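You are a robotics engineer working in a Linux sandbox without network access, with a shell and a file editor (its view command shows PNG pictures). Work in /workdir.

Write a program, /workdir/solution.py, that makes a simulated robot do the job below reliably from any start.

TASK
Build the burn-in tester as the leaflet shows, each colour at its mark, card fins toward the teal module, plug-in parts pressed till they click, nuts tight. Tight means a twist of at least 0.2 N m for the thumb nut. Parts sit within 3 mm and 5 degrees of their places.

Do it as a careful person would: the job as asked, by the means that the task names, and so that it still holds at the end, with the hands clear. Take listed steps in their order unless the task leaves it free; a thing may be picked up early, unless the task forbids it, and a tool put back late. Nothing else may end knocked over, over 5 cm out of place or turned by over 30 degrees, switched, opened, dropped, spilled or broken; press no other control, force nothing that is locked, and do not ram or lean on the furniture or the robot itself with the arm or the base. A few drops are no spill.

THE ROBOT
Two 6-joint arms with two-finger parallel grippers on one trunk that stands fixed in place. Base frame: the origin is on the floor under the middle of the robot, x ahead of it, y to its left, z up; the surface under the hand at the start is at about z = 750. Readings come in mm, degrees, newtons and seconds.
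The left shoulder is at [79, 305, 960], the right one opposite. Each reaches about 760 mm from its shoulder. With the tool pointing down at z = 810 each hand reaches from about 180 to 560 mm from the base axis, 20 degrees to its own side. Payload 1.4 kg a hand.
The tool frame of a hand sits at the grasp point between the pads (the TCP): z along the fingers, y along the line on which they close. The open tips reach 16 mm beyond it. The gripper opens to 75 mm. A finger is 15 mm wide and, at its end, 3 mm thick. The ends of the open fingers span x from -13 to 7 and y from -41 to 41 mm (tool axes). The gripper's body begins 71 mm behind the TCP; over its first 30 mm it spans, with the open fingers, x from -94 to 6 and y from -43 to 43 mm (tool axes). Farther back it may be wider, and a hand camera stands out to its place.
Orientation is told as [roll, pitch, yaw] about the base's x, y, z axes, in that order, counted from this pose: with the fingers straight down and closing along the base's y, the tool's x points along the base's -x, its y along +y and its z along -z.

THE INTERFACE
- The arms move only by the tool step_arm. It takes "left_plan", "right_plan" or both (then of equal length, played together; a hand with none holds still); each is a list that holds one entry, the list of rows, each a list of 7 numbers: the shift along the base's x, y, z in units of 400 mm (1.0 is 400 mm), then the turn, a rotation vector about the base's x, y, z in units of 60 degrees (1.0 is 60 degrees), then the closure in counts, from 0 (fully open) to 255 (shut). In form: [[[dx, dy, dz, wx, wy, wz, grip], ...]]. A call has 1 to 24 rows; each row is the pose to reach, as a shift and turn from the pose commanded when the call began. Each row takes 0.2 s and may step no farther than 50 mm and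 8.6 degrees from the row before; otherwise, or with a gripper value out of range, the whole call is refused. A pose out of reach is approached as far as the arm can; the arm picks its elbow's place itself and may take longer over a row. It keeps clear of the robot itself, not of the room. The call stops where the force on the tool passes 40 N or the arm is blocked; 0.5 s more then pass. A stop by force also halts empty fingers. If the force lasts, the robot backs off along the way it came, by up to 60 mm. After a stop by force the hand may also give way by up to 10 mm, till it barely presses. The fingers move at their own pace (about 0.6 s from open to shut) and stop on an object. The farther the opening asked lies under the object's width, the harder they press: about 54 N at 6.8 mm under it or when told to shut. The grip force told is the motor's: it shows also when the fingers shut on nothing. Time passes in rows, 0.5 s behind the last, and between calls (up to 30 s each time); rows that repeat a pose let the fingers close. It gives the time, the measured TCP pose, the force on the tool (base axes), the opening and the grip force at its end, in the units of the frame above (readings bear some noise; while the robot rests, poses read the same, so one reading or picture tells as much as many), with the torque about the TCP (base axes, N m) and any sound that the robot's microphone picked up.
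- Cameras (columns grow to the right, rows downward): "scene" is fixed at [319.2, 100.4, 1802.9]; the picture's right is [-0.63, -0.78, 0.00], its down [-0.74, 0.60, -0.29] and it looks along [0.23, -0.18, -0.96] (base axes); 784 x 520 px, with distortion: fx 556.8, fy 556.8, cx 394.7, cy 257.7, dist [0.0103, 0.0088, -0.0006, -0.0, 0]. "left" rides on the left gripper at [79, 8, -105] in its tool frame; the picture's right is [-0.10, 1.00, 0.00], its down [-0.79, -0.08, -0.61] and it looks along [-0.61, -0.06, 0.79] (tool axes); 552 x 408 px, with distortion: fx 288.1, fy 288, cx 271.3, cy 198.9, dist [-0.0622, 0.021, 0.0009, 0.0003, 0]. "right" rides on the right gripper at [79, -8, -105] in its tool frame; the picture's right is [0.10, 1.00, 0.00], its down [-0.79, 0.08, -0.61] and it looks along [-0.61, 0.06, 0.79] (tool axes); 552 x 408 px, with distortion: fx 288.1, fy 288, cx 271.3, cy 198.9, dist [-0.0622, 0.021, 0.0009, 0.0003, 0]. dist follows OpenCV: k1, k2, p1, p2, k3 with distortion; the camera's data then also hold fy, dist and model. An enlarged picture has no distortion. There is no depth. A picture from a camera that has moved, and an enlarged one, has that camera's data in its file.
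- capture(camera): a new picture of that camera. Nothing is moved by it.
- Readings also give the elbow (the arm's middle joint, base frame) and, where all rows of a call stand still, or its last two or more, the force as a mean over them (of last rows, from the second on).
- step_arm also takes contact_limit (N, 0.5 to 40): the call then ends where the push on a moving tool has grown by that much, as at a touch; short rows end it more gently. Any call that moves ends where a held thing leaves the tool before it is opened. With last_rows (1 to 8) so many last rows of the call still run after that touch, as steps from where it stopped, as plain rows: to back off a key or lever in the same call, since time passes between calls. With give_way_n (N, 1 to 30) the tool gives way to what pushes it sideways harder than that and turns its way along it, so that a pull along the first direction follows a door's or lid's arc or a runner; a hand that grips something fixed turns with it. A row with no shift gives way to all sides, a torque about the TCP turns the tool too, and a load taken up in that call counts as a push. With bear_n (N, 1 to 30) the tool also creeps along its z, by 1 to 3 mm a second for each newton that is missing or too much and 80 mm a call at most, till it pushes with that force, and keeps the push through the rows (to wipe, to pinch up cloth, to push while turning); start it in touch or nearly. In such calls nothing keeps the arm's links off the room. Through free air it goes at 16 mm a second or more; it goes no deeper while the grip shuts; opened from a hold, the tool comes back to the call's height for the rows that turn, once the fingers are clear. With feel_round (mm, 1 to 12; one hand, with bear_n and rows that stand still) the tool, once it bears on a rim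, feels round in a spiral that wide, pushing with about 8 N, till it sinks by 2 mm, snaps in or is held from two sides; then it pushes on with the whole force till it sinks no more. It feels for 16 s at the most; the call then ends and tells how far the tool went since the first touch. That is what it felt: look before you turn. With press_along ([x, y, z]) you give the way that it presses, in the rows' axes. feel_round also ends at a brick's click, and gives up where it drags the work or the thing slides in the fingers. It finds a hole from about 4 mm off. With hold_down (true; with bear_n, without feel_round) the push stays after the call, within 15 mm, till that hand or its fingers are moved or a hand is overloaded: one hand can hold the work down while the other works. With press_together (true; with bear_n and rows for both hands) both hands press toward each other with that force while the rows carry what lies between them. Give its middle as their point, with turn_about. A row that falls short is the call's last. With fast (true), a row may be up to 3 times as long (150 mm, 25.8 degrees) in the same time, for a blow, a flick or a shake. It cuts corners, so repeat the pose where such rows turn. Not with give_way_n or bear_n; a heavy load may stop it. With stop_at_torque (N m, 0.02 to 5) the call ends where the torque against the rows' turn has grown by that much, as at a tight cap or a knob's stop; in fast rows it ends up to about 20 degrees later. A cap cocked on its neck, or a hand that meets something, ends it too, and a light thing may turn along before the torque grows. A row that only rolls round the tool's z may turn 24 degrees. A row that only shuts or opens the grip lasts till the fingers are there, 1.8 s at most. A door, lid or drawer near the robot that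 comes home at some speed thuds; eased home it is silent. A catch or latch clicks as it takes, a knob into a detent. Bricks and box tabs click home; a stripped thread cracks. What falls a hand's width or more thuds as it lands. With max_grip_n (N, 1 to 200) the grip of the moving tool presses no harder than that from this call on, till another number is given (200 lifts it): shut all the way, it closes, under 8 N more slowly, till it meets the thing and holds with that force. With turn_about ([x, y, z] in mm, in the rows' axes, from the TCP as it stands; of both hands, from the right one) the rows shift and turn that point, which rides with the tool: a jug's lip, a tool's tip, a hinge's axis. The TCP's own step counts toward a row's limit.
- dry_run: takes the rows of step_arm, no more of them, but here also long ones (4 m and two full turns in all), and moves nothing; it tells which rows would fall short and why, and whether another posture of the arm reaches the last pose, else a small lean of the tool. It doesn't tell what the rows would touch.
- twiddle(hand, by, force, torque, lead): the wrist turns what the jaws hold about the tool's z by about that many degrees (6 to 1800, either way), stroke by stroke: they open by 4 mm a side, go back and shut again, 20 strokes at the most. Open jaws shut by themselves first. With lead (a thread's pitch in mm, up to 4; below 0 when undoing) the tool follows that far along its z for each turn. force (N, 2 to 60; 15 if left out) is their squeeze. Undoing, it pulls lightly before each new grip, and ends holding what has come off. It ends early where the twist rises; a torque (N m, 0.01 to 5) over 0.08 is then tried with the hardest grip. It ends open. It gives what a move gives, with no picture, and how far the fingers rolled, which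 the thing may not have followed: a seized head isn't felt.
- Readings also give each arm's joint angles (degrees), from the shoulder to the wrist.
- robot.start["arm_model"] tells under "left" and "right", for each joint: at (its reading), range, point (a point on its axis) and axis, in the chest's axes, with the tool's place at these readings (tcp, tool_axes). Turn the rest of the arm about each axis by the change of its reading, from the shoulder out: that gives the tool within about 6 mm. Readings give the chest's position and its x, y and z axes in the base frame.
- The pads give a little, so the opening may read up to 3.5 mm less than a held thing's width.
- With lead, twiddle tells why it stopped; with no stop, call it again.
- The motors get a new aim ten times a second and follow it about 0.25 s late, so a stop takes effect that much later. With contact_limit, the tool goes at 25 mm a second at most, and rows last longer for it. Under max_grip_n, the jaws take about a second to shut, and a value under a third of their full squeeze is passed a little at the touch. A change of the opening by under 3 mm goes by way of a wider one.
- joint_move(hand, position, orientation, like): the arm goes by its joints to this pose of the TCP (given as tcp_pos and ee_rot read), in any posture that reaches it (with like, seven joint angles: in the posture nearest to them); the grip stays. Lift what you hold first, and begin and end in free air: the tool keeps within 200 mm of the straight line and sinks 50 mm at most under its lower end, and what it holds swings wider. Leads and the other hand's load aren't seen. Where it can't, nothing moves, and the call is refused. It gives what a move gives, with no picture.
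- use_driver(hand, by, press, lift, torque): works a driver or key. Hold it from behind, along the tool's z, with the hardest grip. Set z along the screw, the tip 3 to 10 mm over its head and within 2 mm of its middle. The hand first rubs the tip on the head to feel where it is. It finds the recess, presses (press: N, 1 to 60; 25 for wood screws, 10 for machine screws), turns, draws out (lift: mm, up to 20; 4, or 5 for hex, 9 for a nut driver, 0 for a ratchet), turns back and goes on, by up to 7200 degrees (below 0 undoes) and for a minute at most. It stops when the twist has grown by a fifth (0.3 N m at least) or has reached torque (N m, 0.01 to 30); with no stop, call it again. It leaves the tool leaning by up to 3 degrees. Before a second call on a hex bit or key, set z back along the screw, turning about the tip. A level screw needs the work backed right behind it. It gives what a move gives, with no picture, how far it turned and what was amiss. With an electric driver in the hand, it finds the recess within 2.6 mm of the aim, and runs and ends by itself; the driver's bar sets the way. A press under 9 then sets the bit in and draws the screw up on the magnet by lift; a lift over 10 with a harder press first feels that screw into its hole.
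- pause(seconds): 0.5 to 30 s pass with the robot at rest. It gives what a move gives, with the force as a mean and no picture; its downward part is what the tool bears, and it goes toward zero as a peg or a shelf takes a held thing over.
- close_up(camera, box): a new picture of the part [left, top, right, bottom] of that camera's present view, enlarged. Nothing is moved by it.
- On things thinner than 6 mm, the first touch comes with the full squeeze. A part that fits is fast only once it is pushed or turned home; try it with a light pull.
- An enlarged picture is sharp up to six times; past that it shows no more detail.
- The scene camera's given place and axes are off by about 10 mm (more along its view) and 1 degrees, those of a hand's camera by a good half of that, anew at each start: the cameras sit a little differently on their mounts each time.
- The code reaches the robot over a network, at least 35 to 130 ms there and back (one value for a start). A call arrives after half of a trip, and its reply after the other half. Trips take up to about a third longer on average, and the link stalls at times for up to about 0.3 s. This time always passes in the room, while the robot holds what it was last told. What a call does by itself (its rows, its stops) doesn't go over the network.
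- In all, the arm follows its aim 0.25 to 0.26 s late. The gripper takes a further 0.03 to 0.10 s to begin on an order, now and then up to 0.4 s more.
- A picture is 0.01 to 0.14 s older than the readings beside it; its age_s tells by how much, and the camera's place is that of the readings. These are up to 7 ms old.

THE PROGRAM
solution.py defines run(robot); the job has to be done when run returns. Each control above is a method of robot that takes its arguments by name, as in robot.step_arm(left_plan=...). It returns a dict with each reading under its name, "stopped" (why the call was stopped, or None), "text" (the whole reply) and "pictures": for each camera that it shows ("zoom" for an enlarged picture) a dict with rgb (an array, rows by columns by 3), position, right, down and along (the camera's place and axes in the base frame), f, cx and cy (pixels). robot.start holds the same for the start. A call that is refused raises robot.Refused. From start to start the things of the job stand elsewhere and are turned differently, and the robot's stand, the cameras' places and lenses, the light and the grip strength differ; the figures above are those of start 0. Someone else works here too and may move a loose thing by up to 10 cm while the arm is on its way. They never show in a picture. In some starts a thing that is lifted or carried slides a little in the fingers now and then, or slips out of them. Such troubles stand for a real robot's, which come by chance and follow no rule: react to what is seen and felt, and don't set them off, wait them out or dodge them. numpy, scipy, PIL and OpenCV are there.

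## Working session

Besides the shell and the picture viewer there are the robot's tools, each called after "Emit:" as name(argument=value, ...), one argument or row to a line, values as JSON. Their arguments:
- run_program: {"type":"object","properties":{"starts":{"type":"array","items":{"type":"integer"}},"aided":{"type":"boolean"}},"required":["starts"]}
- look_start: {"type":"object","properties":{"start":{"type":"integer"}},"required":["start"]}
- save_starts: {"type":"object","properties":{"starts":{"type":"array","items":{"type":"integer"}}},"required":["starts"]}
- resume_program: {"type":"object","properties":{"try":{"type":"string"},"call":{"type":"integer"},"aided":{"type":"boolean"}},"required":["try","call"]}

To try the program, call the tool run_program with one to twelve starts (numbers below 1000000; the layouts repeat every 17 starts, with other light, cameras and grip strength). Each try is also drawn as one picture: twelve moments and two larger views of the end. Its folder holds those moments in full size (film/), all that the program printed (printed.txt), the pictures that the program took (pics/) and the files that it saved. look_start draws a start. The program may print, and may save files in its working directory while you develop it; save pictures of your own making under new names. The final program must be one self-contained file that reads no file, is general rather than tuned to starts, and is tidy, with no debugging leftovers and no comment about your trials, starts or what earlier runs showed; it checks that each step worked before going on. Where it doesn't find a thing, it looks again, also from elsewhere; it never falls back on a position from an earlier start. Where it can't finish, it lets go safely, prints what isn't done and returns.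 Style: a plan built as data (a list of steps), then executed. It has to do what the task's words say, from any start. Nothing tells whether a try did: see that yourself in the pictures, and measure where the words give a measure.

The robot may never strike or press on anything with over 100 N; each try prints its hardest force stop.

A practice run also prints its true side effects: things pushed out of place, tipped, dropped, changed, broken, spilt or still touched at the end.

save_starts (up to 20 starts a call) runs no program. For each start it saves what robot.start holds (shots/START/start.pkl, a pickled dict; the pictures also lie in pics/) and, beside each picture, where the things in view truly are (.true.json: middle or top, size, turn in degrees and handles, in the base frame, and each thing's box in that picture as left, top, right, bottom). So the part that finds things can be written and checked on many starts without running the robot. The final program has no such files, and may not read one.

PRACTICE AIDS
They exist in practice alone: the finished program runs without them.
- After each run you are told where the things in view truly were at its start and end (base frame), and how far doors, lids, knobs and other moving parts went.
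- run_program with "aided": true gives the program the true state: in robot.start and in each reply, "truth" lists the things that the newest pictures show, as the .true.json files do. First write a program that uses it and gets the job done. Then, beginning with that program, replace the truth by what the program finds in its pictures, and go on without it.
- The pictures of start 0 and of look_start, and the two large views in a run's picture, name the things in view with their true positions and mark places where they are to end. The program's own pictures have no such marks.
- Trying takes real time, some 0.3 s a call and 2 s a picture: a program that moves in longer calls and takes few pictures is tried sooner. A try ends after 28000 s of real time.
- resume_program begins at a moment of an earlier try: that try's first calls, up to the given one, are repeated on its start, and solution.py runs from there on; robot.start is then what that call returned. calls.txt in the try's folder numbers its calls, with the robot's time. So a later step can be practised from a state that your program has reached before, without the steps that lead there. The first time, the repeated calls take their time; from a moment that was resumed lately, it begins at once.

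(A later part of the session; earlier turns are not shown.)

```bash
cd /workdir; cat src/f_arm.py src/g_parts.py src/h_cell.py
```

```text
# ---------------------------------------------------------------- one arm

BASE, OFFSETS, MOUNT, SLACK = slice(0, 6), slice(6, 12), slice(12, 18), slice(18, 24)
SAFE_HEIGHT = TABLE + 122
STAND = (192.0, 868.0)  # a hand camera has to be farther ahead or higher than this
STRIDE = 38.0
FRICTION = np.array([0.17, 0.35, 0.27, 0.25, 0.28, 0.22])  # degrees by which a moving joint trails its command
BIAS = np.array([4, 4, 4, 1, 1, 1])  # the most by which the hand is taken to sag from its command
STIFFNESS = np.array([1400, 1400, 1400, 180, 180, 180])  # N mm per degree
ERROR_SPREAD = np.r_[3, 3, 4, 0.2, 0.2, 0.2, 1, 2, 3, 4, 4, 4, 2, 2, 2, 0.8, 0.8, 0.8, 0.8, 0.8, 0.8, 0.15, 0.15, 0.15]


class Trouble(Exception):
    """A step did not work out."""


class Arm:
    """One arm and its camera. Its pose is that of the real fingers: the reading plus the estimated errors."""

    def __init__(self, robot, side):
        self.robot, self.side = robot, side
        self.chain = Chain(robot.start['arm_model'][side], np.array([0, 0, 960.0]))
        self.errors = np.zeros(len(ERROR_SPREAD))
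        self.travelled, self.clicks, self.barred = 0.0, 0, []
        self.adrift = False  # after a call was cut short, the commanded pose is only roughly known
        self.reading = None
        self.take(robot.start)
        self.command, self.aimed, (self.lead, self.bias), self.wall = self.reading, self.reading, np.zeros((2, 6)), -np.inf
        self.opening, self.held, self.grasp, self.gripped, self.in_hand = self.gap, None, None, None, None
        self.lens = View(robot.start['pictures'][side])
        self.given_camera = inv(self.reading) @ self.lens.pose
        self.camera = self.given_camera

    def take(self, reply):
        turn = Rotation.from_euler('xyz', reply[self.side + '_ee_rot'], degrees=True).as_matrix()
        before, self.reading = self.reading, pose(reply[self.side + '_tcp_pos'], turn @ DOWN)
        if before is not None:
            self.travelled += norm(between(before, self.reading) * (1, 1, 1, 3, 3, 3))
        self.gap = reply[self.side + '_finger_gap']
        self.force = np.array(reply[self.side + '_contact_force'])
        self.torque = np.array(reply[self.side + '_torque'])
        self.text = reply.get('text', '')
        self.stopped = reply.get('stopped')
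        self.clicks += 'snap' in self.text

    def _base(self):
        return nudged(pose((*self.chain.base, 960)), self.errors[BASE]) @ pose((*-self.chain.base, -960))

    def _bent(self, tool, offsets):
        angles = self.chain.inverse(tool)[0]
        return self.chain.forward(angles + offsets)[0] @ inv(self.chain.forward(angles)[0]) @ tool

    def real(self, reading):
        tool = self._base() @ self._bent(reading, self.errors[OFFSETS]) @ nudged(np.eye(4), self.errors[MOUNT])
        return nudged(tool, self.errors[SLACK])

    def nominal(self, tool):
        """The pose that a faultless arm would have at the joint angles of this real pose."""
        return inv(self._base()) @ nudged(tool, -self.errors[SLACK]) @ inv(nudged(np.eye(4), self.errors[MOUNT]))

    def reading_for(self, tool):
        return self._bent(self.nominal(tool), -self.errors[OFFSETS])

    @property
    def pose(self):
        return self.real(self.reading)

    def room(self, tool):
        """How far the pose is from the limits of the arm's stretch and joints, from the robot's stand and from the wall."""
        angles, room = self.chain.inverse(self.nominal(tool))
        if room < 0:
            return room
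        angles = angles - self.errors[OFFSETS]
        reading, joints, _ = self.chain.forward(angles)
        lens = apply(reading, self.given_camera[:3, 3])
        aside = min(joints[2:, 1].min() - 50, apply(tool, HAND_BOUNDS)[:, 1].min()) - self.wall
        return min(room, self.chain.margin(angles), 2 * (lens[[0, 2]] - STAND).max(), aside)

    def outlines(self):
        """Convex pieces that hold the hand and the arm's links."""
        joints = self.chain.forward(self.chain.inverse(self.reading)[0])[1]
        return [apply(self.pose, gripper_points(self.gap, self.camera)),
                *((joints[link, None] + 48 * CUBE).reshape(-1, 3) for link in ([1, 2], [2, 3], [3, 5]))]

    def sensitivity(self, point):
        """How the hand's pose, taken about a point, changes with each of the errors."""
        tool, angles = self.pose, self.chain.inverse(self.reading)[0] + self.errors[OFFSETS]
        return np.hstack([lever(pose((*self.chain.base, 960)), point), self.chain.jacobian(angles, point),
                          lever(tool, point), lever(pose(tool[:3, 3]), point)])

    def commands(self, path, stride, turn=7.0, bearing=(0, 0, 0)):
        """Poses to command that lead through the path in spite of the joints' friction, bearing with a force."""
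        self.aimed, before, commands = self.reading, self.chain.inverse(self.reading)[0], []
        for goal in map(self.reading_for, path):
            twist = between(self.aimed, goal)
            count = max(1, int(np.ceil(max(norm(twist[:3]) / stride, norm(twist[3:]) / turn))))
            for row in steps(self.aimed, goal, count):
                angles = self.chain.inverse(row)[0]
                self.lead, before = np.clip(self.lead + 2 * (angles - before), -FRICTION, FRICTION), angles
                commands.append(self.strained(row, bearing))
            self.aimed = goal
        return commands

    def strained(self, reading, force):
        """The command under which the soft joints, held at the reading, bear on the pads with the force."""
        levers = self.chain.jacobian(self.chain.inverse(reading)[0], apply(reading, PAD))[:3]
        return nudged(self._bent(reading, self.lead + np.degrees(levers.T @ force) / STIFFNESS), self.bias)

    def learn_bias(self):
        """Takes the miss of a move through free air into later commands; a large one is put down to the commanded pose."""
        miss = between(self.reading, self.aimed)
        bias = self.bias + 0.6 * miss
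        if self.adrift or (np.abs(bias) > BIAS).any():
            log('  resync', self.side, miss, self.bias)
            self.bias, self.adrift = np.zeros(6), False
            self.command = self.strained(self.reading, np.zeros(3))
        else:
            log('  miss', self.side, miss, self.bias)
            self.bias = bias

    def encode(self, commands):
        closure = float(np.clip(255 * (1 - self.opening / OPEN), 0, 255))
        return [[[*map(float, between(self.command, c) / (400, 400, 400, 60, 60, 60)), closure] for c in commands]]

    def move(self, *path, stride=STRIDE, free=True, force=None, **options):
        """Follows the path in straight lines and ends bearing with the force; false if cut short."""
        if force is None:
            return move_together({self: path}, stride, free, **options)
        commands = self.commands(path, stride)
        return play({self: commands + steps(commands[-1], self.strained(self.reading_for(path[-1]), force), 2)}, **options)

    def push(self, force, goal=None):
        reading = self.reading if goal is None else self.reading_for(goal)
        rows = steps(self.command, self.strained(reading, force), 3)
        done = play({self: rows})
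        if not done and not self.stopped:
            self.command = rows[1]
        return done

    def twist(self, torque):
        """Adds so much torque about the upright, in N m, to what the hand bears with."""
        axes = self.chain.jacobian(self.chain.inverse(self.command)[0])[5]
        return play({self: steps(self.command, self._bent(self.command, 1000 * torque * axes / STIFFNESS), 2)})

    def roll(self, path, opening, turn, bearing=(0, 0, 0), **options):
        """Opens or shuts the fingers, then follows a path that mainly turns, by so many degrees a row."""
        self.opening = opening
        return play({self: [self.command, *self.commands(path, STRIDE, turn + 2, bearing)]}, fast=turn > 7, **options)

    def relax(self):
        """Takes the strain off the hand where it is."""
        self.lead = np.zeros(6)
        self.push(np.zeros(3))

    def grip(self, opening, **options):
        self.opening = opening
        return play({self: [self.command]}, **options)

    def grips(self, width):
        return -3.5 < self.gap - width < 1.5

    def sweep(self, start, goal):
        """Poses from start to goal that swing round the shoulder with evenly turning wrist joints."""
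        ends = np.array([self.chain.polar(p) for p in (start, goal)])
        change, twist = ends[1] - ends[0], between(start, goal)
        count = 1 + int(max(norm(twist[:3]) / 33, norm(twist[3:]) / 6, np.abs(change[3:]).max() / 7))
        return [self.chain.from_polar(ends[0] + change * (k + 1) / count) for k in range(count)]

    def inward(self, place):
        """The level direction from a place toward the shoulder."""
        return np.r_[self.chain.base - place[:2, 3], 0] / norm(self.chain.base - place[:2, 3])

    def eased(self, tool, room=12):
        """The pose tipped, or else drawn in, as little as it takes to lie well within reach."""
        inward = self.inward(tool)
        for draw in range(0, 200, 15):
            for tip in sorted(range(-30, 31, 2), key=abs):
                eased = nudged(tool, np.r_[draw * inward, tip * np.cross(Z, inward)])
                if self.room(eased) >= room:
                    return eased
        return tool

    def raised(self, tool):
        """The pose lifted till the hand and what it holds clear everything on the bench."""
        points = gripper_points(max(self.opening, self.gap), self.camera)
        if self.held:
            points = np.r_[points, apply(self.in_hand, self.held.shape.corners)]
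        eased = tool
        for _ in range(3):
            lift = SAFE_HEIGHT - apply(eased, points)[:, 2].min()
            tool = shifted(tool, Z * max(0.0, lift))
            eased = self.eased(tool)
        return eased

    def travel(self, goal):
        """Up, across and down to the goal."""
        start, end = self.raised(self.pose), self.raised(goal)
        if not self.move(start, *map(self.raised, self.sweep(start, end)), end, goal):
            if not self.held or self.grips(self.grasp.width):
                self.barred.append(goal)
            raise Trouble(f'the {self.side} arm was stopped on its way')
        if norm(between(self.pose, goal)[:3]) > 6:
            self.move(goal)

    def settle(self, goal, way, within=0.8, tries=3):
        """Arrives at the goal in short steps along the way, and again from there if it misses."""
        for _ in range(tries):
            self.move(shifted(goal, -way), shifted(goal, -way / 2), stride=10)
            self.move(goal)
            if norm(between(self.pose, goal)[:3] * (1, 1, 0.4)) < within:
                break

    def look(self, points=None, zoom=3.0):
        """A picture from the hand camera, enlarged round the points, with the gripper blanked out."""
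        if points is None:
            picture = self.robot.capture(camera=self.side)['pictures'][self.side]
        else:
            self.lens.pose = self.pose @ self.camera
            picture = enlarge(self.robot, self.side, self.lens, points, zoom)
        view = View(picture)
        self.reading = view.pose @ inv(self.given_camera)
        view.pose, view.gap = self.camera, self.gap
        view.blank(gripper_outlines(self.gap))
        view.pose = self.pose @ self.camera
        return view

    def find_fingers(self):
        """Measures where the camera sits by the fingers' outline at two openings; true if it matched."""
        views, self.camera = [], self.given_camera
        for opening in (40.0, OPEN):
            self.grip(opening)
            view = self.look(apply(self.pose, [(6, y, z) for y in (-62, 62) for z in (-25, 30)]))
            view.pose, view.blind = self.given_camera, view.blind * 0
            views.insert(0, view)
        fits = [fit_shape(views[::turn], Fingers, np.eye(4), scatter((10, 10, 10, 0.4, 0.3, 0.4)), (), 60, (12, 8, 5, 3, 2),
                          pose(depth * self.given_camera[:3, 2])) for turn in (1, -1) for depth in (0, -10, 10, -20, 20)]
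        best = max(fits, key=lambda fit: fit.share)
        self.camera = inv(best.pose) @ self.given_camera
        log(self.side, 'fingers', best.share, between(np.eye(4), best.pose))
        return best.share > 0.7


def play(commands, **options):
    """Sends each arm's commands, all arms together; false if a call was cut short."""
    rows = {arm: [] for arm in commands}
    for arm, poses in commands.items():
        for last, goal in zip([arm.command, *poses], poses):
            twist = between(last, goal)
            count = 1 + int(max(norm(twist[:3]) / 48, norm(twist[3:]) / 8.3) / (3 if options.get('fast') else 1))
            rows[arm] += steps(last, goal, count)
    count = max(map(len, rows.values()))
    for first in range(0, count, 24):
        parts = {arm: (r + r[-1:] * (count - len(r)))[first:first + 24] for arm, r in rows.items()}
        reply = next(iter(rows)).robot.step_arm(**{arm.side + '_plan': arm.encode(p) for arm, p in parts.items()}, **options)
        short = bool(reply['stopped']) or 'out of reach' in reply['text']
        for arm, part in parts.items():
            arm.take(reply)
            arm.command = part[-1]
            if short:
                arm.command, arm.bias, arm.adrift = arm.reading, np.zeros(6), True
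        if short:
            return False
    return True


def move_together(paths, stride=STRIDE, free=True, **options):
    """Leads each arm through its path; free says that nothing is touched on the way."""
    arrived = play({arm: arm.commands(path, stride) for arm, path in paths.items()}, **options)
    for arm in paths if arrived and free else ():
        arm.learn_bias()
    return arrived


def enlarge(robot, camera, whole, points, zoom):
    """A close-up of the camera's whole view that holds the points, enlarged by zoom at the most."""
    size, pixels = whole.size, whole.project(points)
    low, high = np.clip(pixels.min(0), 0, size), np.clip(pixels.max(0), 0, size)
    half = size * np.clip(((high - low) / size).max(), 1 / zoom, 1) / 2
    middle = np.clip((low + high) / 2, half, size - half)
    return robot.close_up(camera=camera, box=[int(v) for v in (*(middle - half), *(middle + half))])['pictures']['zoom']


# ---------------------------------------------------------------- things, grips and seats

PRESSES = (9, 15, 21)  # N, one after the other till a part clicks
TILTS = (0, 6, 12, 18, 21, 24, 30, 35, 40, 44, 48, 51, 54)

# yaw of the closing line from the thing's y, height of the gripped point, width there, spare opening,
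# cost, how far the tips reach past the point, and by how much the closing line may slope
Grip = namedtuple('Grip', 'yaw height width spare cost depth cants', defaults=(0, 8, (0,)))

# the colours by which a thing is spotted (None: its own), the width and height of that patch and its reach from the thing's middle
Cue = namedtuple('Cue', 'looks width height slack')

# entry is how far above its seat a part first meets the chassis
Kind = namedtuple('Kind', 'cue entry grips', defaults=(0, ()))
KINDS = {
    'chassis': Kind(Cue(['pcb'], 150, 14, 60)),
    'card rack': Kind(Cue(['dark'], 60, 20, 70)),
    'fan tray': Kind(Cue(['dark'], 45, 30, 70)),
    'fuse strip': Kind(Cue(['dark'], 30, 5, 80), 0, [Grip(90, 9, 8.6, 14, 0, 4)]),
    'bar rest': Kind(Cue(['dark', 'grey'], 30, 15, 80)),
    'module': Kind(Cue(None, 24, 20, 14), 5.5, [Grip(0, 16, 30, 16), Grip(90, 16, 52, 14, 12)]),
    'relay': Kind(Cue(None, 24, 28, 14), 5.5, [Grip(0, 22, 28, 16), Grip(90, 22, 21, 16)]),
    'fan': Kind(Cue(None, 30, 30, 30), 16, [Grip(0, 50, 60, 13), Grip(0, 57, 60, 13, 14), Grip(90, 50, 15, 16, 15)]),
    'card': Kind(Cue(None, 14, 10, 40), 25.8, [Grip(0, 58, 11.7, 12), Grip(90, 62.5, 47.6, 12, 40)]),
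    'fuse': Kind(Cue(None, 10, 5, 14), 7.5, [Grip(90, 21, 5.1, 12), Grip(0, 21, 18.8, 10, 25)]),
    'bar': Kind(Cue(None, 22, 9, 80), 19.4, [Grip(90, 9.5, 22, 16), Grip(90, 4.5, 23, 7, 0, 6.5, (-21, -19, -16, 16, 19, 21)),
                                             Grip(90, 4.5, 23, 7, 40, 6.5, (-35, -31, -27, -24, 24, 27, 31, 35))]),
    'nut': Kind(Cue(None, 24, 10, 14), 10.4, [Grip(0, 9, 24.5, 14, 0, 6, (0, -10, 10))])}


class Thing:
    """A rigid thing and where it is believed to be; slot is its pose in the frame of its holder, if it has one."""

    def __init__(self, kind, shape, holder=None, slot=(0, 0, 0)):
        self.kind, self.shape, self.pose, self.holder, self.slot = kind, shape, None, holder, pose(slot)
        self.cue, self.entry, self.grips = KINDS[kind]
        self.paint, self.strokes = PAINTS[shape.paint[0]], 0
        self.name = f'{self.paint} {kind}' if kind in KIT_PAINTS else kind
        self.turns, self.tilts = (range(0, 180, 15), (0,)) if kind == 'nut' else ((0,), TILTS)

    @property
    def body(self):
        return self.shape, self.pose

    def corners(self, margin=0.0):
        return apply(self.pose, self.shape.middle + CUBE * ((self.shape.high - self.shape.low) / 2 + margin))


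def make_kit():
    """The chassis, the holders and the parts, in the order in which they are looked for."""
    rack, tray = Thing('card rack', rack_shape()), Thing('fan tray', fan_tray_shape())
    strip, rest = Thing('fuse strip', fuse_strip_shape()), Thing('bar rest', bar_rest_shape())
    kit = [Thing('chassis', chassis_shape(KIT_PAINTS)), rack, tray, strip, rest, Thing('bar', bar_shape(), rest, (0, 0, 12))]
    kit += [Thing('card', card_shape(paint), rack, (0, 64 - 32 * k, 4)) for k, paint in enumerate(KIT_PAINTS['card'])]
    kit += [Thing('fuse', fuse_shape(paint), strip, (0, 72 - 36 * k, 4)) for k, paint in enumerate(KIT_PAINTS['fuse'])]
    kit += [Thing('module', module_shape(paint)) for paint in KIT_PAINTS['module']]
    for y in (48, -48):
        kit += [Thing('fan', fan_shape(), tray, (0, y, 4)), Thing('relay', relay_shape()), Thing('nut', nut_shape())]
    return kit


# the seats of each kind of part in the chassis' frame, from +y to -y, the kinds in the leaflet's order
SEATS = {'module': [(-45, y, PCB) for y in (106, -106)], 'relay': [(58, y, PCB) for y in (106, -106)],
         'fan': [(71, y, PCB) for y in (36, -36)], 'card': [(12, y, PCB + 1.4) for y in ROW],
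         'fuse': [(-57.7, y, PCB + 0.4) for y in ROW], 'bar': [(12, 0, POST_TOP)],
         'nut': [(*post, POST_TOP + 9) for post in POSTS]}


# ---------------------------------------------------------------- the two arms, the cameras and the chassis

PARKED = {'left': pose((200, 400, 960), aim(10, 0)), 'right': pose((200, -360, 960), aim(-10, 0))}


class Cell:
    """Keeps the arms' errors and the chassis' place in one Kalman filter, fed by the hand cameras."""

    def __init__(self, robot):
        self.robot = robot
        self.arms = {side: Arm(robot, side) for side in ('left', 'right')}
        self.things, self.marks, self.walls, self.front = make_kit(), dict(KIT_PAINTS), [], 0.0
        self.chassis = self.things[0]
        self.covariance = np.diag(np.r_[ERROR_SPREAD, ERROR_SPREAD, 15, 15, 1.5] ** 2)
        self.scene = View(robot.start['pictures']['scene'])
        self.given_scene = self.scene.pose

    def of_kind(self, kind):
        return [thing for thing in self.things if thing.kind == kind]

    def contents(self, holder):
        return [thing for thing in self.things if thing.holder is holder]

    def put(self, thing, place):
        """Notes where a thing is, and with it what stands in it."""
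        thing.pose = place
        for part in self.contents(thing):
            part.pose = place @ part.slot

    def bodies(self, *left_out):
        return [t.body for t in self.things if t.pose is not None and t not in left_out]

    def obstacles(self, *left_out):
        return self.bodies(*left_out) + self.walls

    def park(self, *working):
        """Takes the arms out of the way, but for the working ones."""
        for side, arm in self.arms.items():
            if arm not in working and norm(between(arm.pose, PARKED[side])[:3]) > 50:
                arm.travel(PARKED[side])

    def overview(self, points=None, zoom=6.0):
        """A picture from the scene camera, enlarged round the points, with the arms blanked out."""
        view = View(self.robot.capture(camera='scene')['pictures']['scene'] if points is None
                    else enlarge(self.robot, 'scene', self.scene, points, zoom))
        view.pose = self.scene.pose @ inv(self.given_scene) @ view.pose
        view.blank([piece for arm in self.arms.values() for piece in arm.outlines()])
        return view

    def loosen_chassis(self, shift, turn):
        self.covariance[-3:, -3:] += np.diag(np.square([shift, shift, turn]))

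    def sight_chassis(self, arm, view):
        """Fits the chassis in a hand picture and updates the filter; the view's pose follows."""
        own = np.arange(24) + 24 * (arm.side == 'right')
        kept = np.ones(len(self.covariance))
        kept[own[SLACK]] = np.exp(-arm.travelled / 120) * (0.8 if arm.travelled > 1 else 1)
        self.covariance *= np.outer(kept, kept)
        self.covariance[own[SLACK], own[SLACK]] += (1 - kept[own[SLACK]] ** 2) * ERROR_SPREAD[SLACK] ** 2
        arm.errors[SLACK] *= kept[own[SLACK]]
        arm.travelled, view.pose = 0.0, arm.pose @ arm.camera

        others = self.bodies(self.chassis) + ([(arm.held.shape, arm.pose @ arm.in_hand)] if arm.held else [])
        place = self.chassis.pose
        model = np.zeros((6, len(kept)))
        model[:, own], model[[0, 1, 5], [-3, -2, -1]] = -arm.sensitivity(place[:3, 3]), 1
        for slid in (0.0, 8.0):
            covariance = self.covariance + np.diag(np.r_[np.zeros(48), slid, slid, slid / 4] ** 2)
            expected = model @ covariance @ model.T
            fit = search_shape([view], self.chassis.shape, place, expected, others, good=0.7, tries=8)
            if fit.share < 0.55 or fit.count < 80:
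                log(arm.side, 'chassis FAILED', fit.share, fit.count, between(place, fit.pose))
                continue
            noise = np.linalg.inv(fit.information + 1e-4 * np.eye(6)) + np.diag(np.square([0.15] * 3 + [0.06] * 3))
            surprise = between(place, fit.pose) @ np.linalg.solve(expected + noise, between(place, fit.pose))
            log(arm.side, 'chassis', fit.share, fit.count, between(place, fit.pose), surprise)
            if surprise < (80 if slid else 30):
                break
        else:
            return False
        self.covariance = covariance
        seen = inv(view.pose) @ fit.pose
        start, change = (np.r_[self.arms['left'].errors, self.arms['right'].errors, place[:2, 3], yaw_of(place)],
                         np.zeros(len(kept)))
        for _ in range(3):
            model[:, own] = -arm.sensitivity(self.chassis.pose[:3, 3])
            gain = self.covariance @ model.T @ np.linalg.inv(model @ self.covariance @ model.T + noise)
            change = gain @ (between(self.chassis.pose, view.pose @ seen) + model @ change)
            state = start + change
            self.arms['left'].errors, self.arms['right'].errors = state[:24], state[24:48]
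            self.put(self.chassis, flat(*state[48:]))
            view.pose = arm.pose @ arm.camera
        self.covariance -= gain @ model @ self.covariance
        self.covariance = (self.covariance + self.covariance.T) / 2
        return True
```

```bash
cd /workdir; cat src/i_plan.py src/j_survey.py
```

```text
# ---------------------------------------------------------------- choosing grasps

STANDOFF = 55.0
DRAG = 65.0
PINCH = Grip(0, 8.4, 10, 8, 0, -6, (-64, 64))
WORK_X, WORK_Y = 398.0, -45.0  # where the chassis has to stand for upright hands to reach both studs
STEEP_TILTS = (*range(0, 30, 6), *range(30, 55), 58, 62, 66, 70)

# a pose of a part, how far it is lifted from there, by how much the fingers open there at the most,
# how hard it is pressed there and whether the closing line is levelled for it
Station = namedtuple('Station', 'pose lift spare press level', defaults=(25, OPEN, 0, False))


class Grasp:
    """A pose of the tool in the part's frame."""

    def __init__(self, arm, grip, turn, tilt, cant=0.0):
        self.arm, self.tilt, self.cant, self.width = arm, tilt, cant, grip.width
        self.opening = min(OPEN, grip.width + grip.spare)
        self.pose, self.level = (pose(Z * grip.height) @ pose(turn=rot(Z * (grip.yaw + turn)) @ rot(X * slope) @ aim(0, tilt))
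                                 @ pose(Z * (grip.depth - TIP)) for slope in (cant, 0))
        self.cost = grip.cost + 0.5 * abs(tilt - 12) + abs(cant)

    def like(self, other):
        return self.arm is other.arm and norm(rotvec(self.pose @ inv(other.pose))) < 10


def grasps_of(part, arms, exact=True):
    """The grasps that are good for fitting the part or, if not exact, at least for moving it."""
    return [Grasp(arm, grip, turn + flip, tilt, cant) for arm in arms for grip in part.grips for turn in part.turns
            for flip in (0, 180) for tilt in (part.tilts if exact else STEEP_TILTS)
            for cant in grip.cants if not (exact and cant)]


def reach_cost(arm, tool, station):
    """How hard it is for the arm to get to the tool's pose, to press there and to get away; infinite if it can't."""
    room = arm.room(tool)
    least = room if room < 3 else min(room, arm.room(shifted(tool, Z * station.lift)), arm.room(tool @ pose(-Z * STANDOFF)))
    if least < (7 if station.press else 3):
        return np.inf
    pressing = arm.room(arm.real(arm.strained(arm.reading_for(tool), -Z * station.press))) if station.press else room
    barred = sum(norm(between(tool, goal) * (1, 1, 1, 6, 6, 6)) < 100 for goal in arm.barred)
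    return max(0.0, 35 - room) ** 2 / 25 + 5 * max(0.0, 10 - least) + max(0.0, -pressing) + 60 * barred


def crowding_cost(arm, tool, opening, bodies, least):
    """How near the gripper comes to other things there and on its way there; infinite if it hits them."""
    points = gripper_points(opening, arm.camera)
    tips = points[:, 2] > -12
    near = clearance(apply(tool, points[tips]), bodies)
    if near <= least:
        return np.inf
    far = clearance(np.r_[apply(tool, points[~tips]), apply(tool @ pose(-Z * STANDOFF), points)], bodies)
    return np.inf if far < 1.5 else 3 * max(0.0, 2.5 - near) + 2 * max(0.0, 10 - far) + 10 * max(0.0, 3 - far)


def rank(grasps, stations, bodies):
    """Cost and grasp, cheapest first, of those that work at every station."""
    queue = [(grasp.cost, k, 0) for k, grasp in enumerate(grasps)]
    heapq.heapify(queue)
    while queue:
        cost, k, checks = heapq.heappop(queue)
        grasp, station = grasps[k], stations[checks % len(stations)]
        tool = station.pose @ (grasp.level if station.level else grasp.pose)
        if checks == 2 * len(stations):
            yield cost, grasp
            continue
        if checks < len(stations):
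            cost += reach_cost(grasp.arm, tool, station)
        else:
            opening = min(grasp.opening, grasp.width + station.spare)
            cost += crowding_cost(grasp.arm, tool, opening, bodies, -2.0 if grasp.cant else 0.3)
        if cost < np.inf:
            heapq.heappush(queue, (cost, k, checks + 1))


def best_grasp(grasps, stations, bodies):
    return next(rank(grasps, stations, bodies), (np.inf, None))


def workable(grasps, station, bodies, count):
    """The cheapest few grasps, unlike each other, that work at the station."""
    found = []
    for _, grasp in rank(grasps, [station], bodies):
        if not any(map(grasp.like, found)):
            found.append(grasp)
        if len(found) == count:
            break
    return found


def free_spots(cell, part, near):
    """For each spot on the front of the bench, the nearest first, the part's poses that have room round them."""
    spots, bodies = np.mgrid[290:561:30, -430:351:30].reshape(2, -1).T, cell.obstacles(part)
    low, high = part.shape.low[:2] - 28, part.shape.high[:2] + 28
    footprint = np.mgrid[low[0]:high[0]:6j, low[1]:high[1]:12j, 10:11].reshape(3, -1).T
    for spot in sorted(spots, key=lambda spot: norm(spot - near)):
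        places = [flat(*spot, yaw) for yaw in range(0, 360, 15)]
        yield [place for place in places if apply(place, footprint)[:, 0].min() > cell.front + 15
               and clearance(apply(place, footprint), bodies) > 8]


def plan_staging(cell, part, arms, goal):
    """The cost, a grasp that takes the part, and a place to set it down from which one of the arms takes it to the goal."""
    origin, bodies, best = Station(part.pose), cell.obstacles(part), (np.inf, None, None)
    firsts = workable(grasps_of(part, cell.arms.values(), False), origin, bodies, 4)
    seconds = workable(grasps_of(part, arms), goal, bodies, 8)
    if firsts and seconds:
        bases = [grasps[0].arm.chain.base for grasps in (firsts, seconds)]
        least = best_grasp(firsts, [origin], bodies)[0] + best_grasp(seconds, [goal], bodies)[0]
        for tried, places in enumerate(free_spots(cell, part, np.mean(bases, axis=0) * (0, 1) + (380, 0))):
            for place in places:
                cost, first = best_grasp(firsts, [origin, Station(shifted(place, Z * 3), level=True)], bodies)
                if cost < best[0]:
                    cost += best_grasp(seconds, [Station(place), goal], bodies)[0]
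                    best = min(best, (cost, first, place), key=itemgetter(0))
            if best[0] < least + 5 + tried / 2:
                break
    return best


def plan_dragging(cell, part):
    """A grasp on the near edge of a nut's rim, with the hand on its side for the sake of reach."""
    grasps = [Grasp(arm, PINCH, turn, 0, cant) for arm in cell.arms.values() for turn in range(0, 360, 4) for cant in PINCH.cants]
    for _, grasp in rank(grasps, [Station(part.pose, 12)], cell.obstacles(part)):
        way = [shifted(part.pose, DRAG * share * grasp.arm.inward(part.pose)) for share in (0.5, 1)]
        if best_grasp([grasp], [Station(place, 12) for place in way], cell.obstacles(part))[1]:
            return grasp
    return None


def find_lane(cell):
    """The least room on the roomiest way that brings the chassis to where both arms can work, and that way."""
    chassis = cell.chassis
    (x, y), yaw = chassis.pose[:2, 3], yaw_of(chassis.pose)
    xs, ys = np.linspace(x, WORK_X, int(abs(x - WORK_X) / 10) + 2), y + np.arange(-120, 121, 4.0)
    points = np.concatenate([apply(t.pose, t.shape.points[::3]) for t in cell.things
                             if t.pose is not None and chassis not in (t, t.holder)])
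    aside = np.abs(points[:, 1] - ys[:, None]) - chassis.shape.high[1]
    room = np.array([np.maximum(np.abs(points[:, 0] - x) - chassis.shape.high[0], aside).min(1) for x in xs])
    penalty = np.maximum(35 - room, 0) ** 2 / 10 + 20 * np.maximum(8 - room, 0) ** 2
    swerve = np.where(np.abs(ys - ys[:, None]) < 13, (ys - ys[:, None]) ** 2 / 8, np.inf)
    cost, origins = np.where(ys == y, 0, np.inf), []
    for row in penalty[1:]:
        origins.append((cost + swerve).argmin(1))
        cost = (cost + swerve).min(1) + row
    columns = [(cost + 4 * penalty[-1] + (ys - WORK_Y) ** 2 / 100).argmin()]
    for origin in origins[:0:-1]:
        columns.insert(0, origin[columns[0]])
    way = [flat(*stop) for stop in zip(xs[1:], ys[columns], np.linspace(yaw, 0, len(columns) + 1)[1:])]
    return room[np.arange(1, len(xs)), columns].min(), way


# ---------------------------------------------------------------- finding things on the table

BENCH = np.array([(200, -600), (850, 440)])
LOOKS = {'pcb': 'pcb', 'black': 'dark', 'card': 'dark', 'teal': 'teal', 'grey': 'grey', 'steel': 'grey',
         'blue': 'blue', 'brass': 'brass', **dict.fromkeys(('purple', 'red', 'orange', 'yellow', 'green'), 'gaudy')}


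def colour_maps(view):
    """For each way that a thing can look, how much each pixel of the view looks that way."""
    hue, saturation, value = np.moveaxis(cv2.cvtColor(view.smooth / 255, cv2.COLOR_RGB2HSV), 2, 0)

    def ramp(values, zero, one):
        return np.clip((values - zero) / (one - zero), 0, 1)

    def near(wanted, width):
        return ramp(np.abs(wrap(hue - wanted)), 1.5 * width, width)

    wooden = (near(42, 18) > 0.5) & (saturation > 0.1) & (value > 0.35)
    tint, light = (np.median(channel[wooden]) if wooden.any() else 1.0 for channel in (saturation, value))
    vivid, bright, glare = ramp(saturation, 0.28, 0.45) * ramp(value, 0.1, 0.2), value / light, ramp(value, 0.9, 0.97)
    maps = {'pcb': near(140, 22) * vivid, 'teal': near(180, 13) * vivid, 'blue': near(225, 14) * ramp(saturation, 0.4, 0.55),
            'gaudy': ramp(saturation - near(42, 18) * (tint - 0.1), 0.2, 0.35) * ramp(bright, 0.35, 0.55) * (1 - near(205, 30)),
            'dark': ramp(bright, 0.6, 0.45) * ramp(saturation * bright, 0.22, 0.14),
            'grey': np.maximum(near(215, 50), ramp(saturation, 0.12, 0.06) * (1 - glare))
            * ramp(saturation, 0.38, 0.28) * ramp(bright, 0.35, 0.5),
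            'brass': near(42, 12) * ramp(saturation, tint + 0.1, tint + 0.2) * ramp(bright, 1.0, 0.85)}
    maps['wood'] = near(42, 18) * ramp(saturation + 0.05 * glare, 0.04, 0.1) * ramp(bright, 0.45, 0.65) * (1 - maps['brass'])
    return {name: m.astype(np.float32) for name, m in maps.items()}


def paint_over(view, bodies, corner, size):
    """Which paint (1 + its index) covers each pixel of a window of the view."""
    canvas, solids = np.zeros(size[::-1], np.uint8), []
    ring = np.array([(np.cos(a), np.sin(a), z) for a in np.arange(12) * np.pi / 6 for z in (-1, 1)])
    for shape, place in bodies:
        for lo, hi, axis, paint in zip(shape.lo, shape.hi, shape.axis, shape.paint):
            points = apply(place, (lo + hi) / 2 + (ring if axis == 2 else CUBE) * (hi - lo) / 2)
            solids.append((points[:, 2].max(), paint, points))
    for _, paint, points in sorted(solids, key=lambda solid: solid[0]):
        outline = cv2.convexHull(np.rint(8 * (view.project(points) - corner)).astype(np.int32))
        cv2.fillConvexPoly(canvas, outline, int(paint) + 1, shift=3)
    return canvas


def match_colours(view, maps, bodies, place, slack):
    """Slides the bodies (given in the frame of place) by up to slack mm to where the colours suit them best."""
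    placed = [(shape, place @ offset) for shape, offset in bodies]
    pixels = view.project(np.concatenate([apply(p, shape.corners) for shape, p in placed]))
    scale = view.f / norm(place[:3, 3] - view.pose[:3, 3])
    rim, slack = int(6 * scale) + 1, int(slack * scale) + 1
    corner = pixels.min(0).astype(int) - rim
    size = np.minimum(pixels.max(0).astype(int) + rim + 1 - corner, 2 * view.size)
    canvas = paint_over(view, placed, corner, size)
    halo = cv2.dilate(canvas, np.ones((2 * rim - 1,) * 2, np.uint8)) > 0
    halo &= canvas == 0
    weights = {'wood': 0.4 * halo / max(halo.sum(), 1)}
    for index in np.unique(canvas[canvas > 0]):
        look = LOOKS.get(PAINTS[index - 1])
        if look:
            weights[look] = weights.get(look, 0) + (canvas == index)
    total = sum(np.sqrt(w.sum()) for look, w in weights.items() if look != 'wood') + 1e-6
    score = 0
    for look, weight in weights.items():
        if look != 'wood':
            weight = np.sqrt(weight.sum()) / total * (weight / weight.sum() - 0.5 * halo / max(halo.sum(), 1))
        window = cv2.warpAffine(maps[look], np.c_[np.eye(2), slack - corner], tuple(map(int, size + 2 * slack)))
        score = score + cv2.matchTemplate(window, weight.astype(np.float32), cv2.TM_CCORR)
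    _, best, _, spot = cv2.minMaxLoc(score)
    middle = apply(placed[0][1], placed[0][0].middle)
    return best / 1.4, shifted(place, view.on_plane(view.project(middle) + spot - slack, middle[2])[0] - middle)


def seeds(view, image, width, height, count):
    """Places where a patch of that width stands out most in the image."""
    scale = view.f / norm(view.pose[:3, 3] - (550, -100, TABLE))
    blur, found = max(0.8, width * scale / 3), []
    image = cv2.GaussianBlur(image, (0, 0), blur) - 0.8 * cv2.blur(image, (int(9 * blur),) * 2)
    for _ in range(count):
        _, peak, _, spot = cv2.minMaxLoc(image)
        if peak > 0.04:
            cv2.circle(image, spot, int(max(width, 25) * scale), 0, -1)
            found.append(view.on_plane(np.array(spot, float), TABLE + height)[0, :2])
    return found


def bench_maps(view):
    """The colour maps of a whole view, without what lies beyond the bench or is bulkier than the kit's things."""
    maps = colour_maps(view)
    area = np.zeros_like(view.blind)
    corners = view.project([(x, y, TABLE) for x in BENCH[:, 0] for y in BENCH[:, 1]])
    cv2.fillConvexPoly(area, cv2.convexHull(np.clip(corners, -9999, 9999).astype(np.int32)), 1)
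    radius = 65 * view.f / norm(view.pose[:3, 3] - (550, -100, TABLE))
    foreign = cv2.blur(maps['wood'] + maps['pcb'], (int(radius / 2),) * 2) < 0.5
    cores = cv2.distanceTransform(foreign.astype(np.uint8), cv2.DIST_L2, 5) > radius
    bulky = cv2.distanceTransform(1 - cores.astype(np.uint8), cv2.DIST_L2, 5) < radius + 2
    return {look: image * (area & ~bulky & (view.blind == 0)) for look, image in maps.items()}


def erase(view, maps, bodies):
    """Takes things that are accounted for out of the maps."""
    covered = cv2.dilate(paint_over(view, bodies, (0, 0), view.size), np.ones((3, 3), np.uint8)) > 0
    for look, image in maps.items():
        image[covered] = 0.7 * (look == 'wood')


def best_match(view, maps, bodies, places, slack):
    return max((match_colours(view, maps, bodies, place, slack) for place in places), key=itemgetter(0))


def locate(cell, thing, look, view, maps, spread=(2, 2, 1.5, 0.3, 0.3, 3)):
    """The pose of a thing, with what stands in it, at the likeliest spot that a close-up bears out; and that close-up."""
    bodies = [(thing.shape, np.eye(4))] + [(part.shape, part.slot) for part in cell.contents(thing)]
    shape, cue, before = joined(bodies), thing.cue, 0.0 if thing.pose is None else yaw_of(thing.pose)
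    yaws = np.arange(-84, 90, 12) * (thing.kind != 'nut')
    spots = seeds(view, sum(maps[look] for look in cue.looks or [LOOKS.get(thing.paint, 'grey')]), cue.width, cue.height, 9)
    options = [best_match(view, maps, bodies, [flat(*spot, yaw) for yaw in set(yaws)], cue.slack) for spot in spots]
    if thing.pose is not None:
        score, place = match_colours(view, maps, bodies, thing.pose, 8)
        options.append((score + 0.08, place))
    best = 0.0, None
    for rough, place in sorted(options, key=itemgetter(0), reverse=True)[:3]:
        if rough < 0.3 or best[0] > rough + 0.55:
            break
        close = look(apply(place, shape.middle + CUBE * ((shape.high - shape.low) / 2 + 25)))
        score, place = best_match(close, colour_maps(close), bodies, [turned(place, yaw / 3) for yaw in set(yaws)], 12)
        fit = search_shape([close], shape, place, scatter(spread), good=0.6, tries=5)
        log('  locate', thing.name, rough, score, fit.share, fit.count, between(flat(0, 0), fit.pose))
        keep('locate ' + thing.name, close, bodies=[(shape, fit.pose)])
        if score > 0.35 and fit.share > 0.3:
            best = max(best, (score + fit.share, (turned(fit.pose, 180 * round((before - yaw_of(fit.pose)) / 180)), close)), key=itemgetter(0))
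    return best[1] or (None, None)


def best_order(paints, colours):
    """The order of the paints that suits the colours best; colours that are not numbers have no say."""
    def hue(colour):
        return np.divide(colour, np.sum(colour) + 1.0)

    misfit = {paint: np.nan_to_num([norm(hue(COLOURS[paint]) - hue(c)) for c in colours]) for paint in paints}
    return min(permutations(paints), key=lambda order: sum(misfit[paint][k] for k, paint in enumerate(order)))


def sort_contents(cell, holder, view):
    """Tells by their colours which part stands in which of a holder's slots."""
    parts = cell.contents(holder)
    if len({part.paint for part in parts}) > 1:
        slots = [part.slot for part in parts]
        tops = np.array([apply(part.pose, Z * part.shape.high[2]) for part in parts])
        for slot, paint in zip(slots, best_order([part.paint for part in parts], view.colours(tops, []))):
            part = next(part for part in parts if part.paint == paint)
            parts.remove(part)
            part.slot = slot
        cell.put(holder, holder.pose)


def search(cell, look, things, known):
    """Looks for the things with one camera; gives those that it did not find."""
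    view, missing = look(), []
    maps = bench_maps(view)
    keep('whole', view)
    erase(view, maps, [t.body for lead in known for t in (lead, *cell.contents(lead))])
    for thing in things:
        place, close = locate(cell, thing, look, view, maps)
        if place is None:
            missing.append(thing)
            continue
        level = flat(*place[:2, 3], yaw_of(place) * (thing.kind != 'nut'))
        if thing is not cell.chassis:
            cell.put(thing, level)
            sort_contents(cell, thing, close)
        elif norm(between(thing.pose, level) * (1, 1, 0, 0, 0, 2)) > 7:
            cell.put(thing, level)
            cell.loosen_chassis(5, 1.5)
        erase(view, maps, [t.body for t in (thing, *cell.contents(thing))])
    return missing


def lookouts(cell):
    """Moves the arms to one pose after another from which a hand camera overlooks the bench."""
    for x, y, yaw in ((420, 300, 0), (420, 200, 35), (250, 300, 0), (250, 200, 50)):
        for arm, side in ((cell.arms['right'], -1), (cell.arms['left'], 1)):
            cell.park(arm)
            arm.travel(arm.eased(pose((x, side * y, TABLE + 260), aim(-side * yaw, 0))))
            yield arm


def survey(cell):
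    """Finds all that is not in a hand or a holder, with the hand cameras where the scene camera fails."""
    cell.park()
    held = [arm.held for arm in cell.arms.values()]
    things = [thing for thing in cell.things if thing.holder is None and thing not in held]
    missing = search(cell, cell.overview, things, [])
    poses = lookouts(cell)
    while any(thing.pose is None or thing.grips or cell.contents(thing) for thing in missing):
        arm = next(poses, None)
        if arm is None:
            break
        missing = search(cell, arm.look, missing, [thing for thing in things if thing not in missing])
    for thing in missing:
        if thing.pose is None:
            raise Trouble(f'the {thing.name} is nowhere to be seen')


def measure_bench(cell):
    """Notes the bench's front edge, and takes its right edge for a wall."""
    view = cell.overview()
    grid = np.moveaxis(np.mgrid[100:800:5, -800:300:5, TABLE:TABLE + 1], 0, -1)[:, :, 0]
    pixels = view.project(grid).astype(np.float32)
    wood = cv2.remap(colour_maps(view)['wood'] * (view.blind == 0), pixels[..., 0], pixels[..., 1], cv2.INTER_LINEAR) > 0.6
    cell.front, right = grid[np.argmax(wood.mean(1) > 0.15), np.argmax(wood.mean(0) > 0.3), :2]
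    cell.walls = [(Shape([box('grey', (0, 1000), (-300, 0), (0, 500))], 100), flat(0, right - 5))]
    cell.arms['right'].wall = right - 5
    log('bench', cell.front, right)


def spot_chassis(cell):
    """The chassis' pose by the scene camera, as far as that camera's place is known."""
    cell.park()
    view = cell.overview()
    seen = locate(cell, cell.chassis, cell.overview, view, bench_maps(view), (6, 6, 12, 0.8, 0.8, 3))[0]
    if seen is None:
        raise Trouble('the chassis is nowhere to be seen')
    return seen


def find_chassis(cell):
    """Finds the chassis, and by it the errors of the arms and the cameras; reads its marks."""
    seen = spot_chassis(cell)
    cell.put(cell.chassis, flat(*seen[:2, 3], yaw_of(seen)))
    cell.loosen_chassis(10, 1)
    colours = {kind: [] for kind in MARKS}
    for arm, side in ((cell.arms['right'], -1), (cell.arms['left'], 1)):
        cell.park(arm)
        sightings = 0
        for x, y, z, yaw, tilt in ((-190, 110, 140, -35, 5), (-130, 20, 130, 10, 25), (-70, 130, 150, -60, 25)):
            arm.travel(arm.eased(cell.chassis.pose @ pose((x, side * y, z), aim(side * yaw, tilt)), 15))
            if not sightings and not arm.find_fingers():
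                continue
            view = arm.look()
            if cell.sight_chassis(arm, view):
                sightings += 1
                for kind, points in MARKS.items():
                    colours[kind].append(view.colours(apply(cell.chassis.pose, points), [cell.chassis.body]))
        if sightings < 2:
            raise Trouble(f'the {arm.side} hand camera does not make out the chassis')
    for kind, samples in colours.items():
        cell.marks[kind] = best_order(KIT_PAINTS[kind], np.ma.median(np.ma.masked_invalid(samples), axis=0).filled(np.nan))
    log('marks', cell.marks)
    cell.chassis.shape = chassis_shape(cell.marks)
    again = spot_chassis(cell)
    if norm(between(seen, again)[:2]) > 6:
        raise Trouble('the chassis has moved')
    cell.scene.pose = cell.chassis.pose @ inv(again) @ cell.scene.pose
    log('chassis', between(flat(0, 0), cell.chassis.pose), between(cell.given_scene, cell.scene.pose))
```

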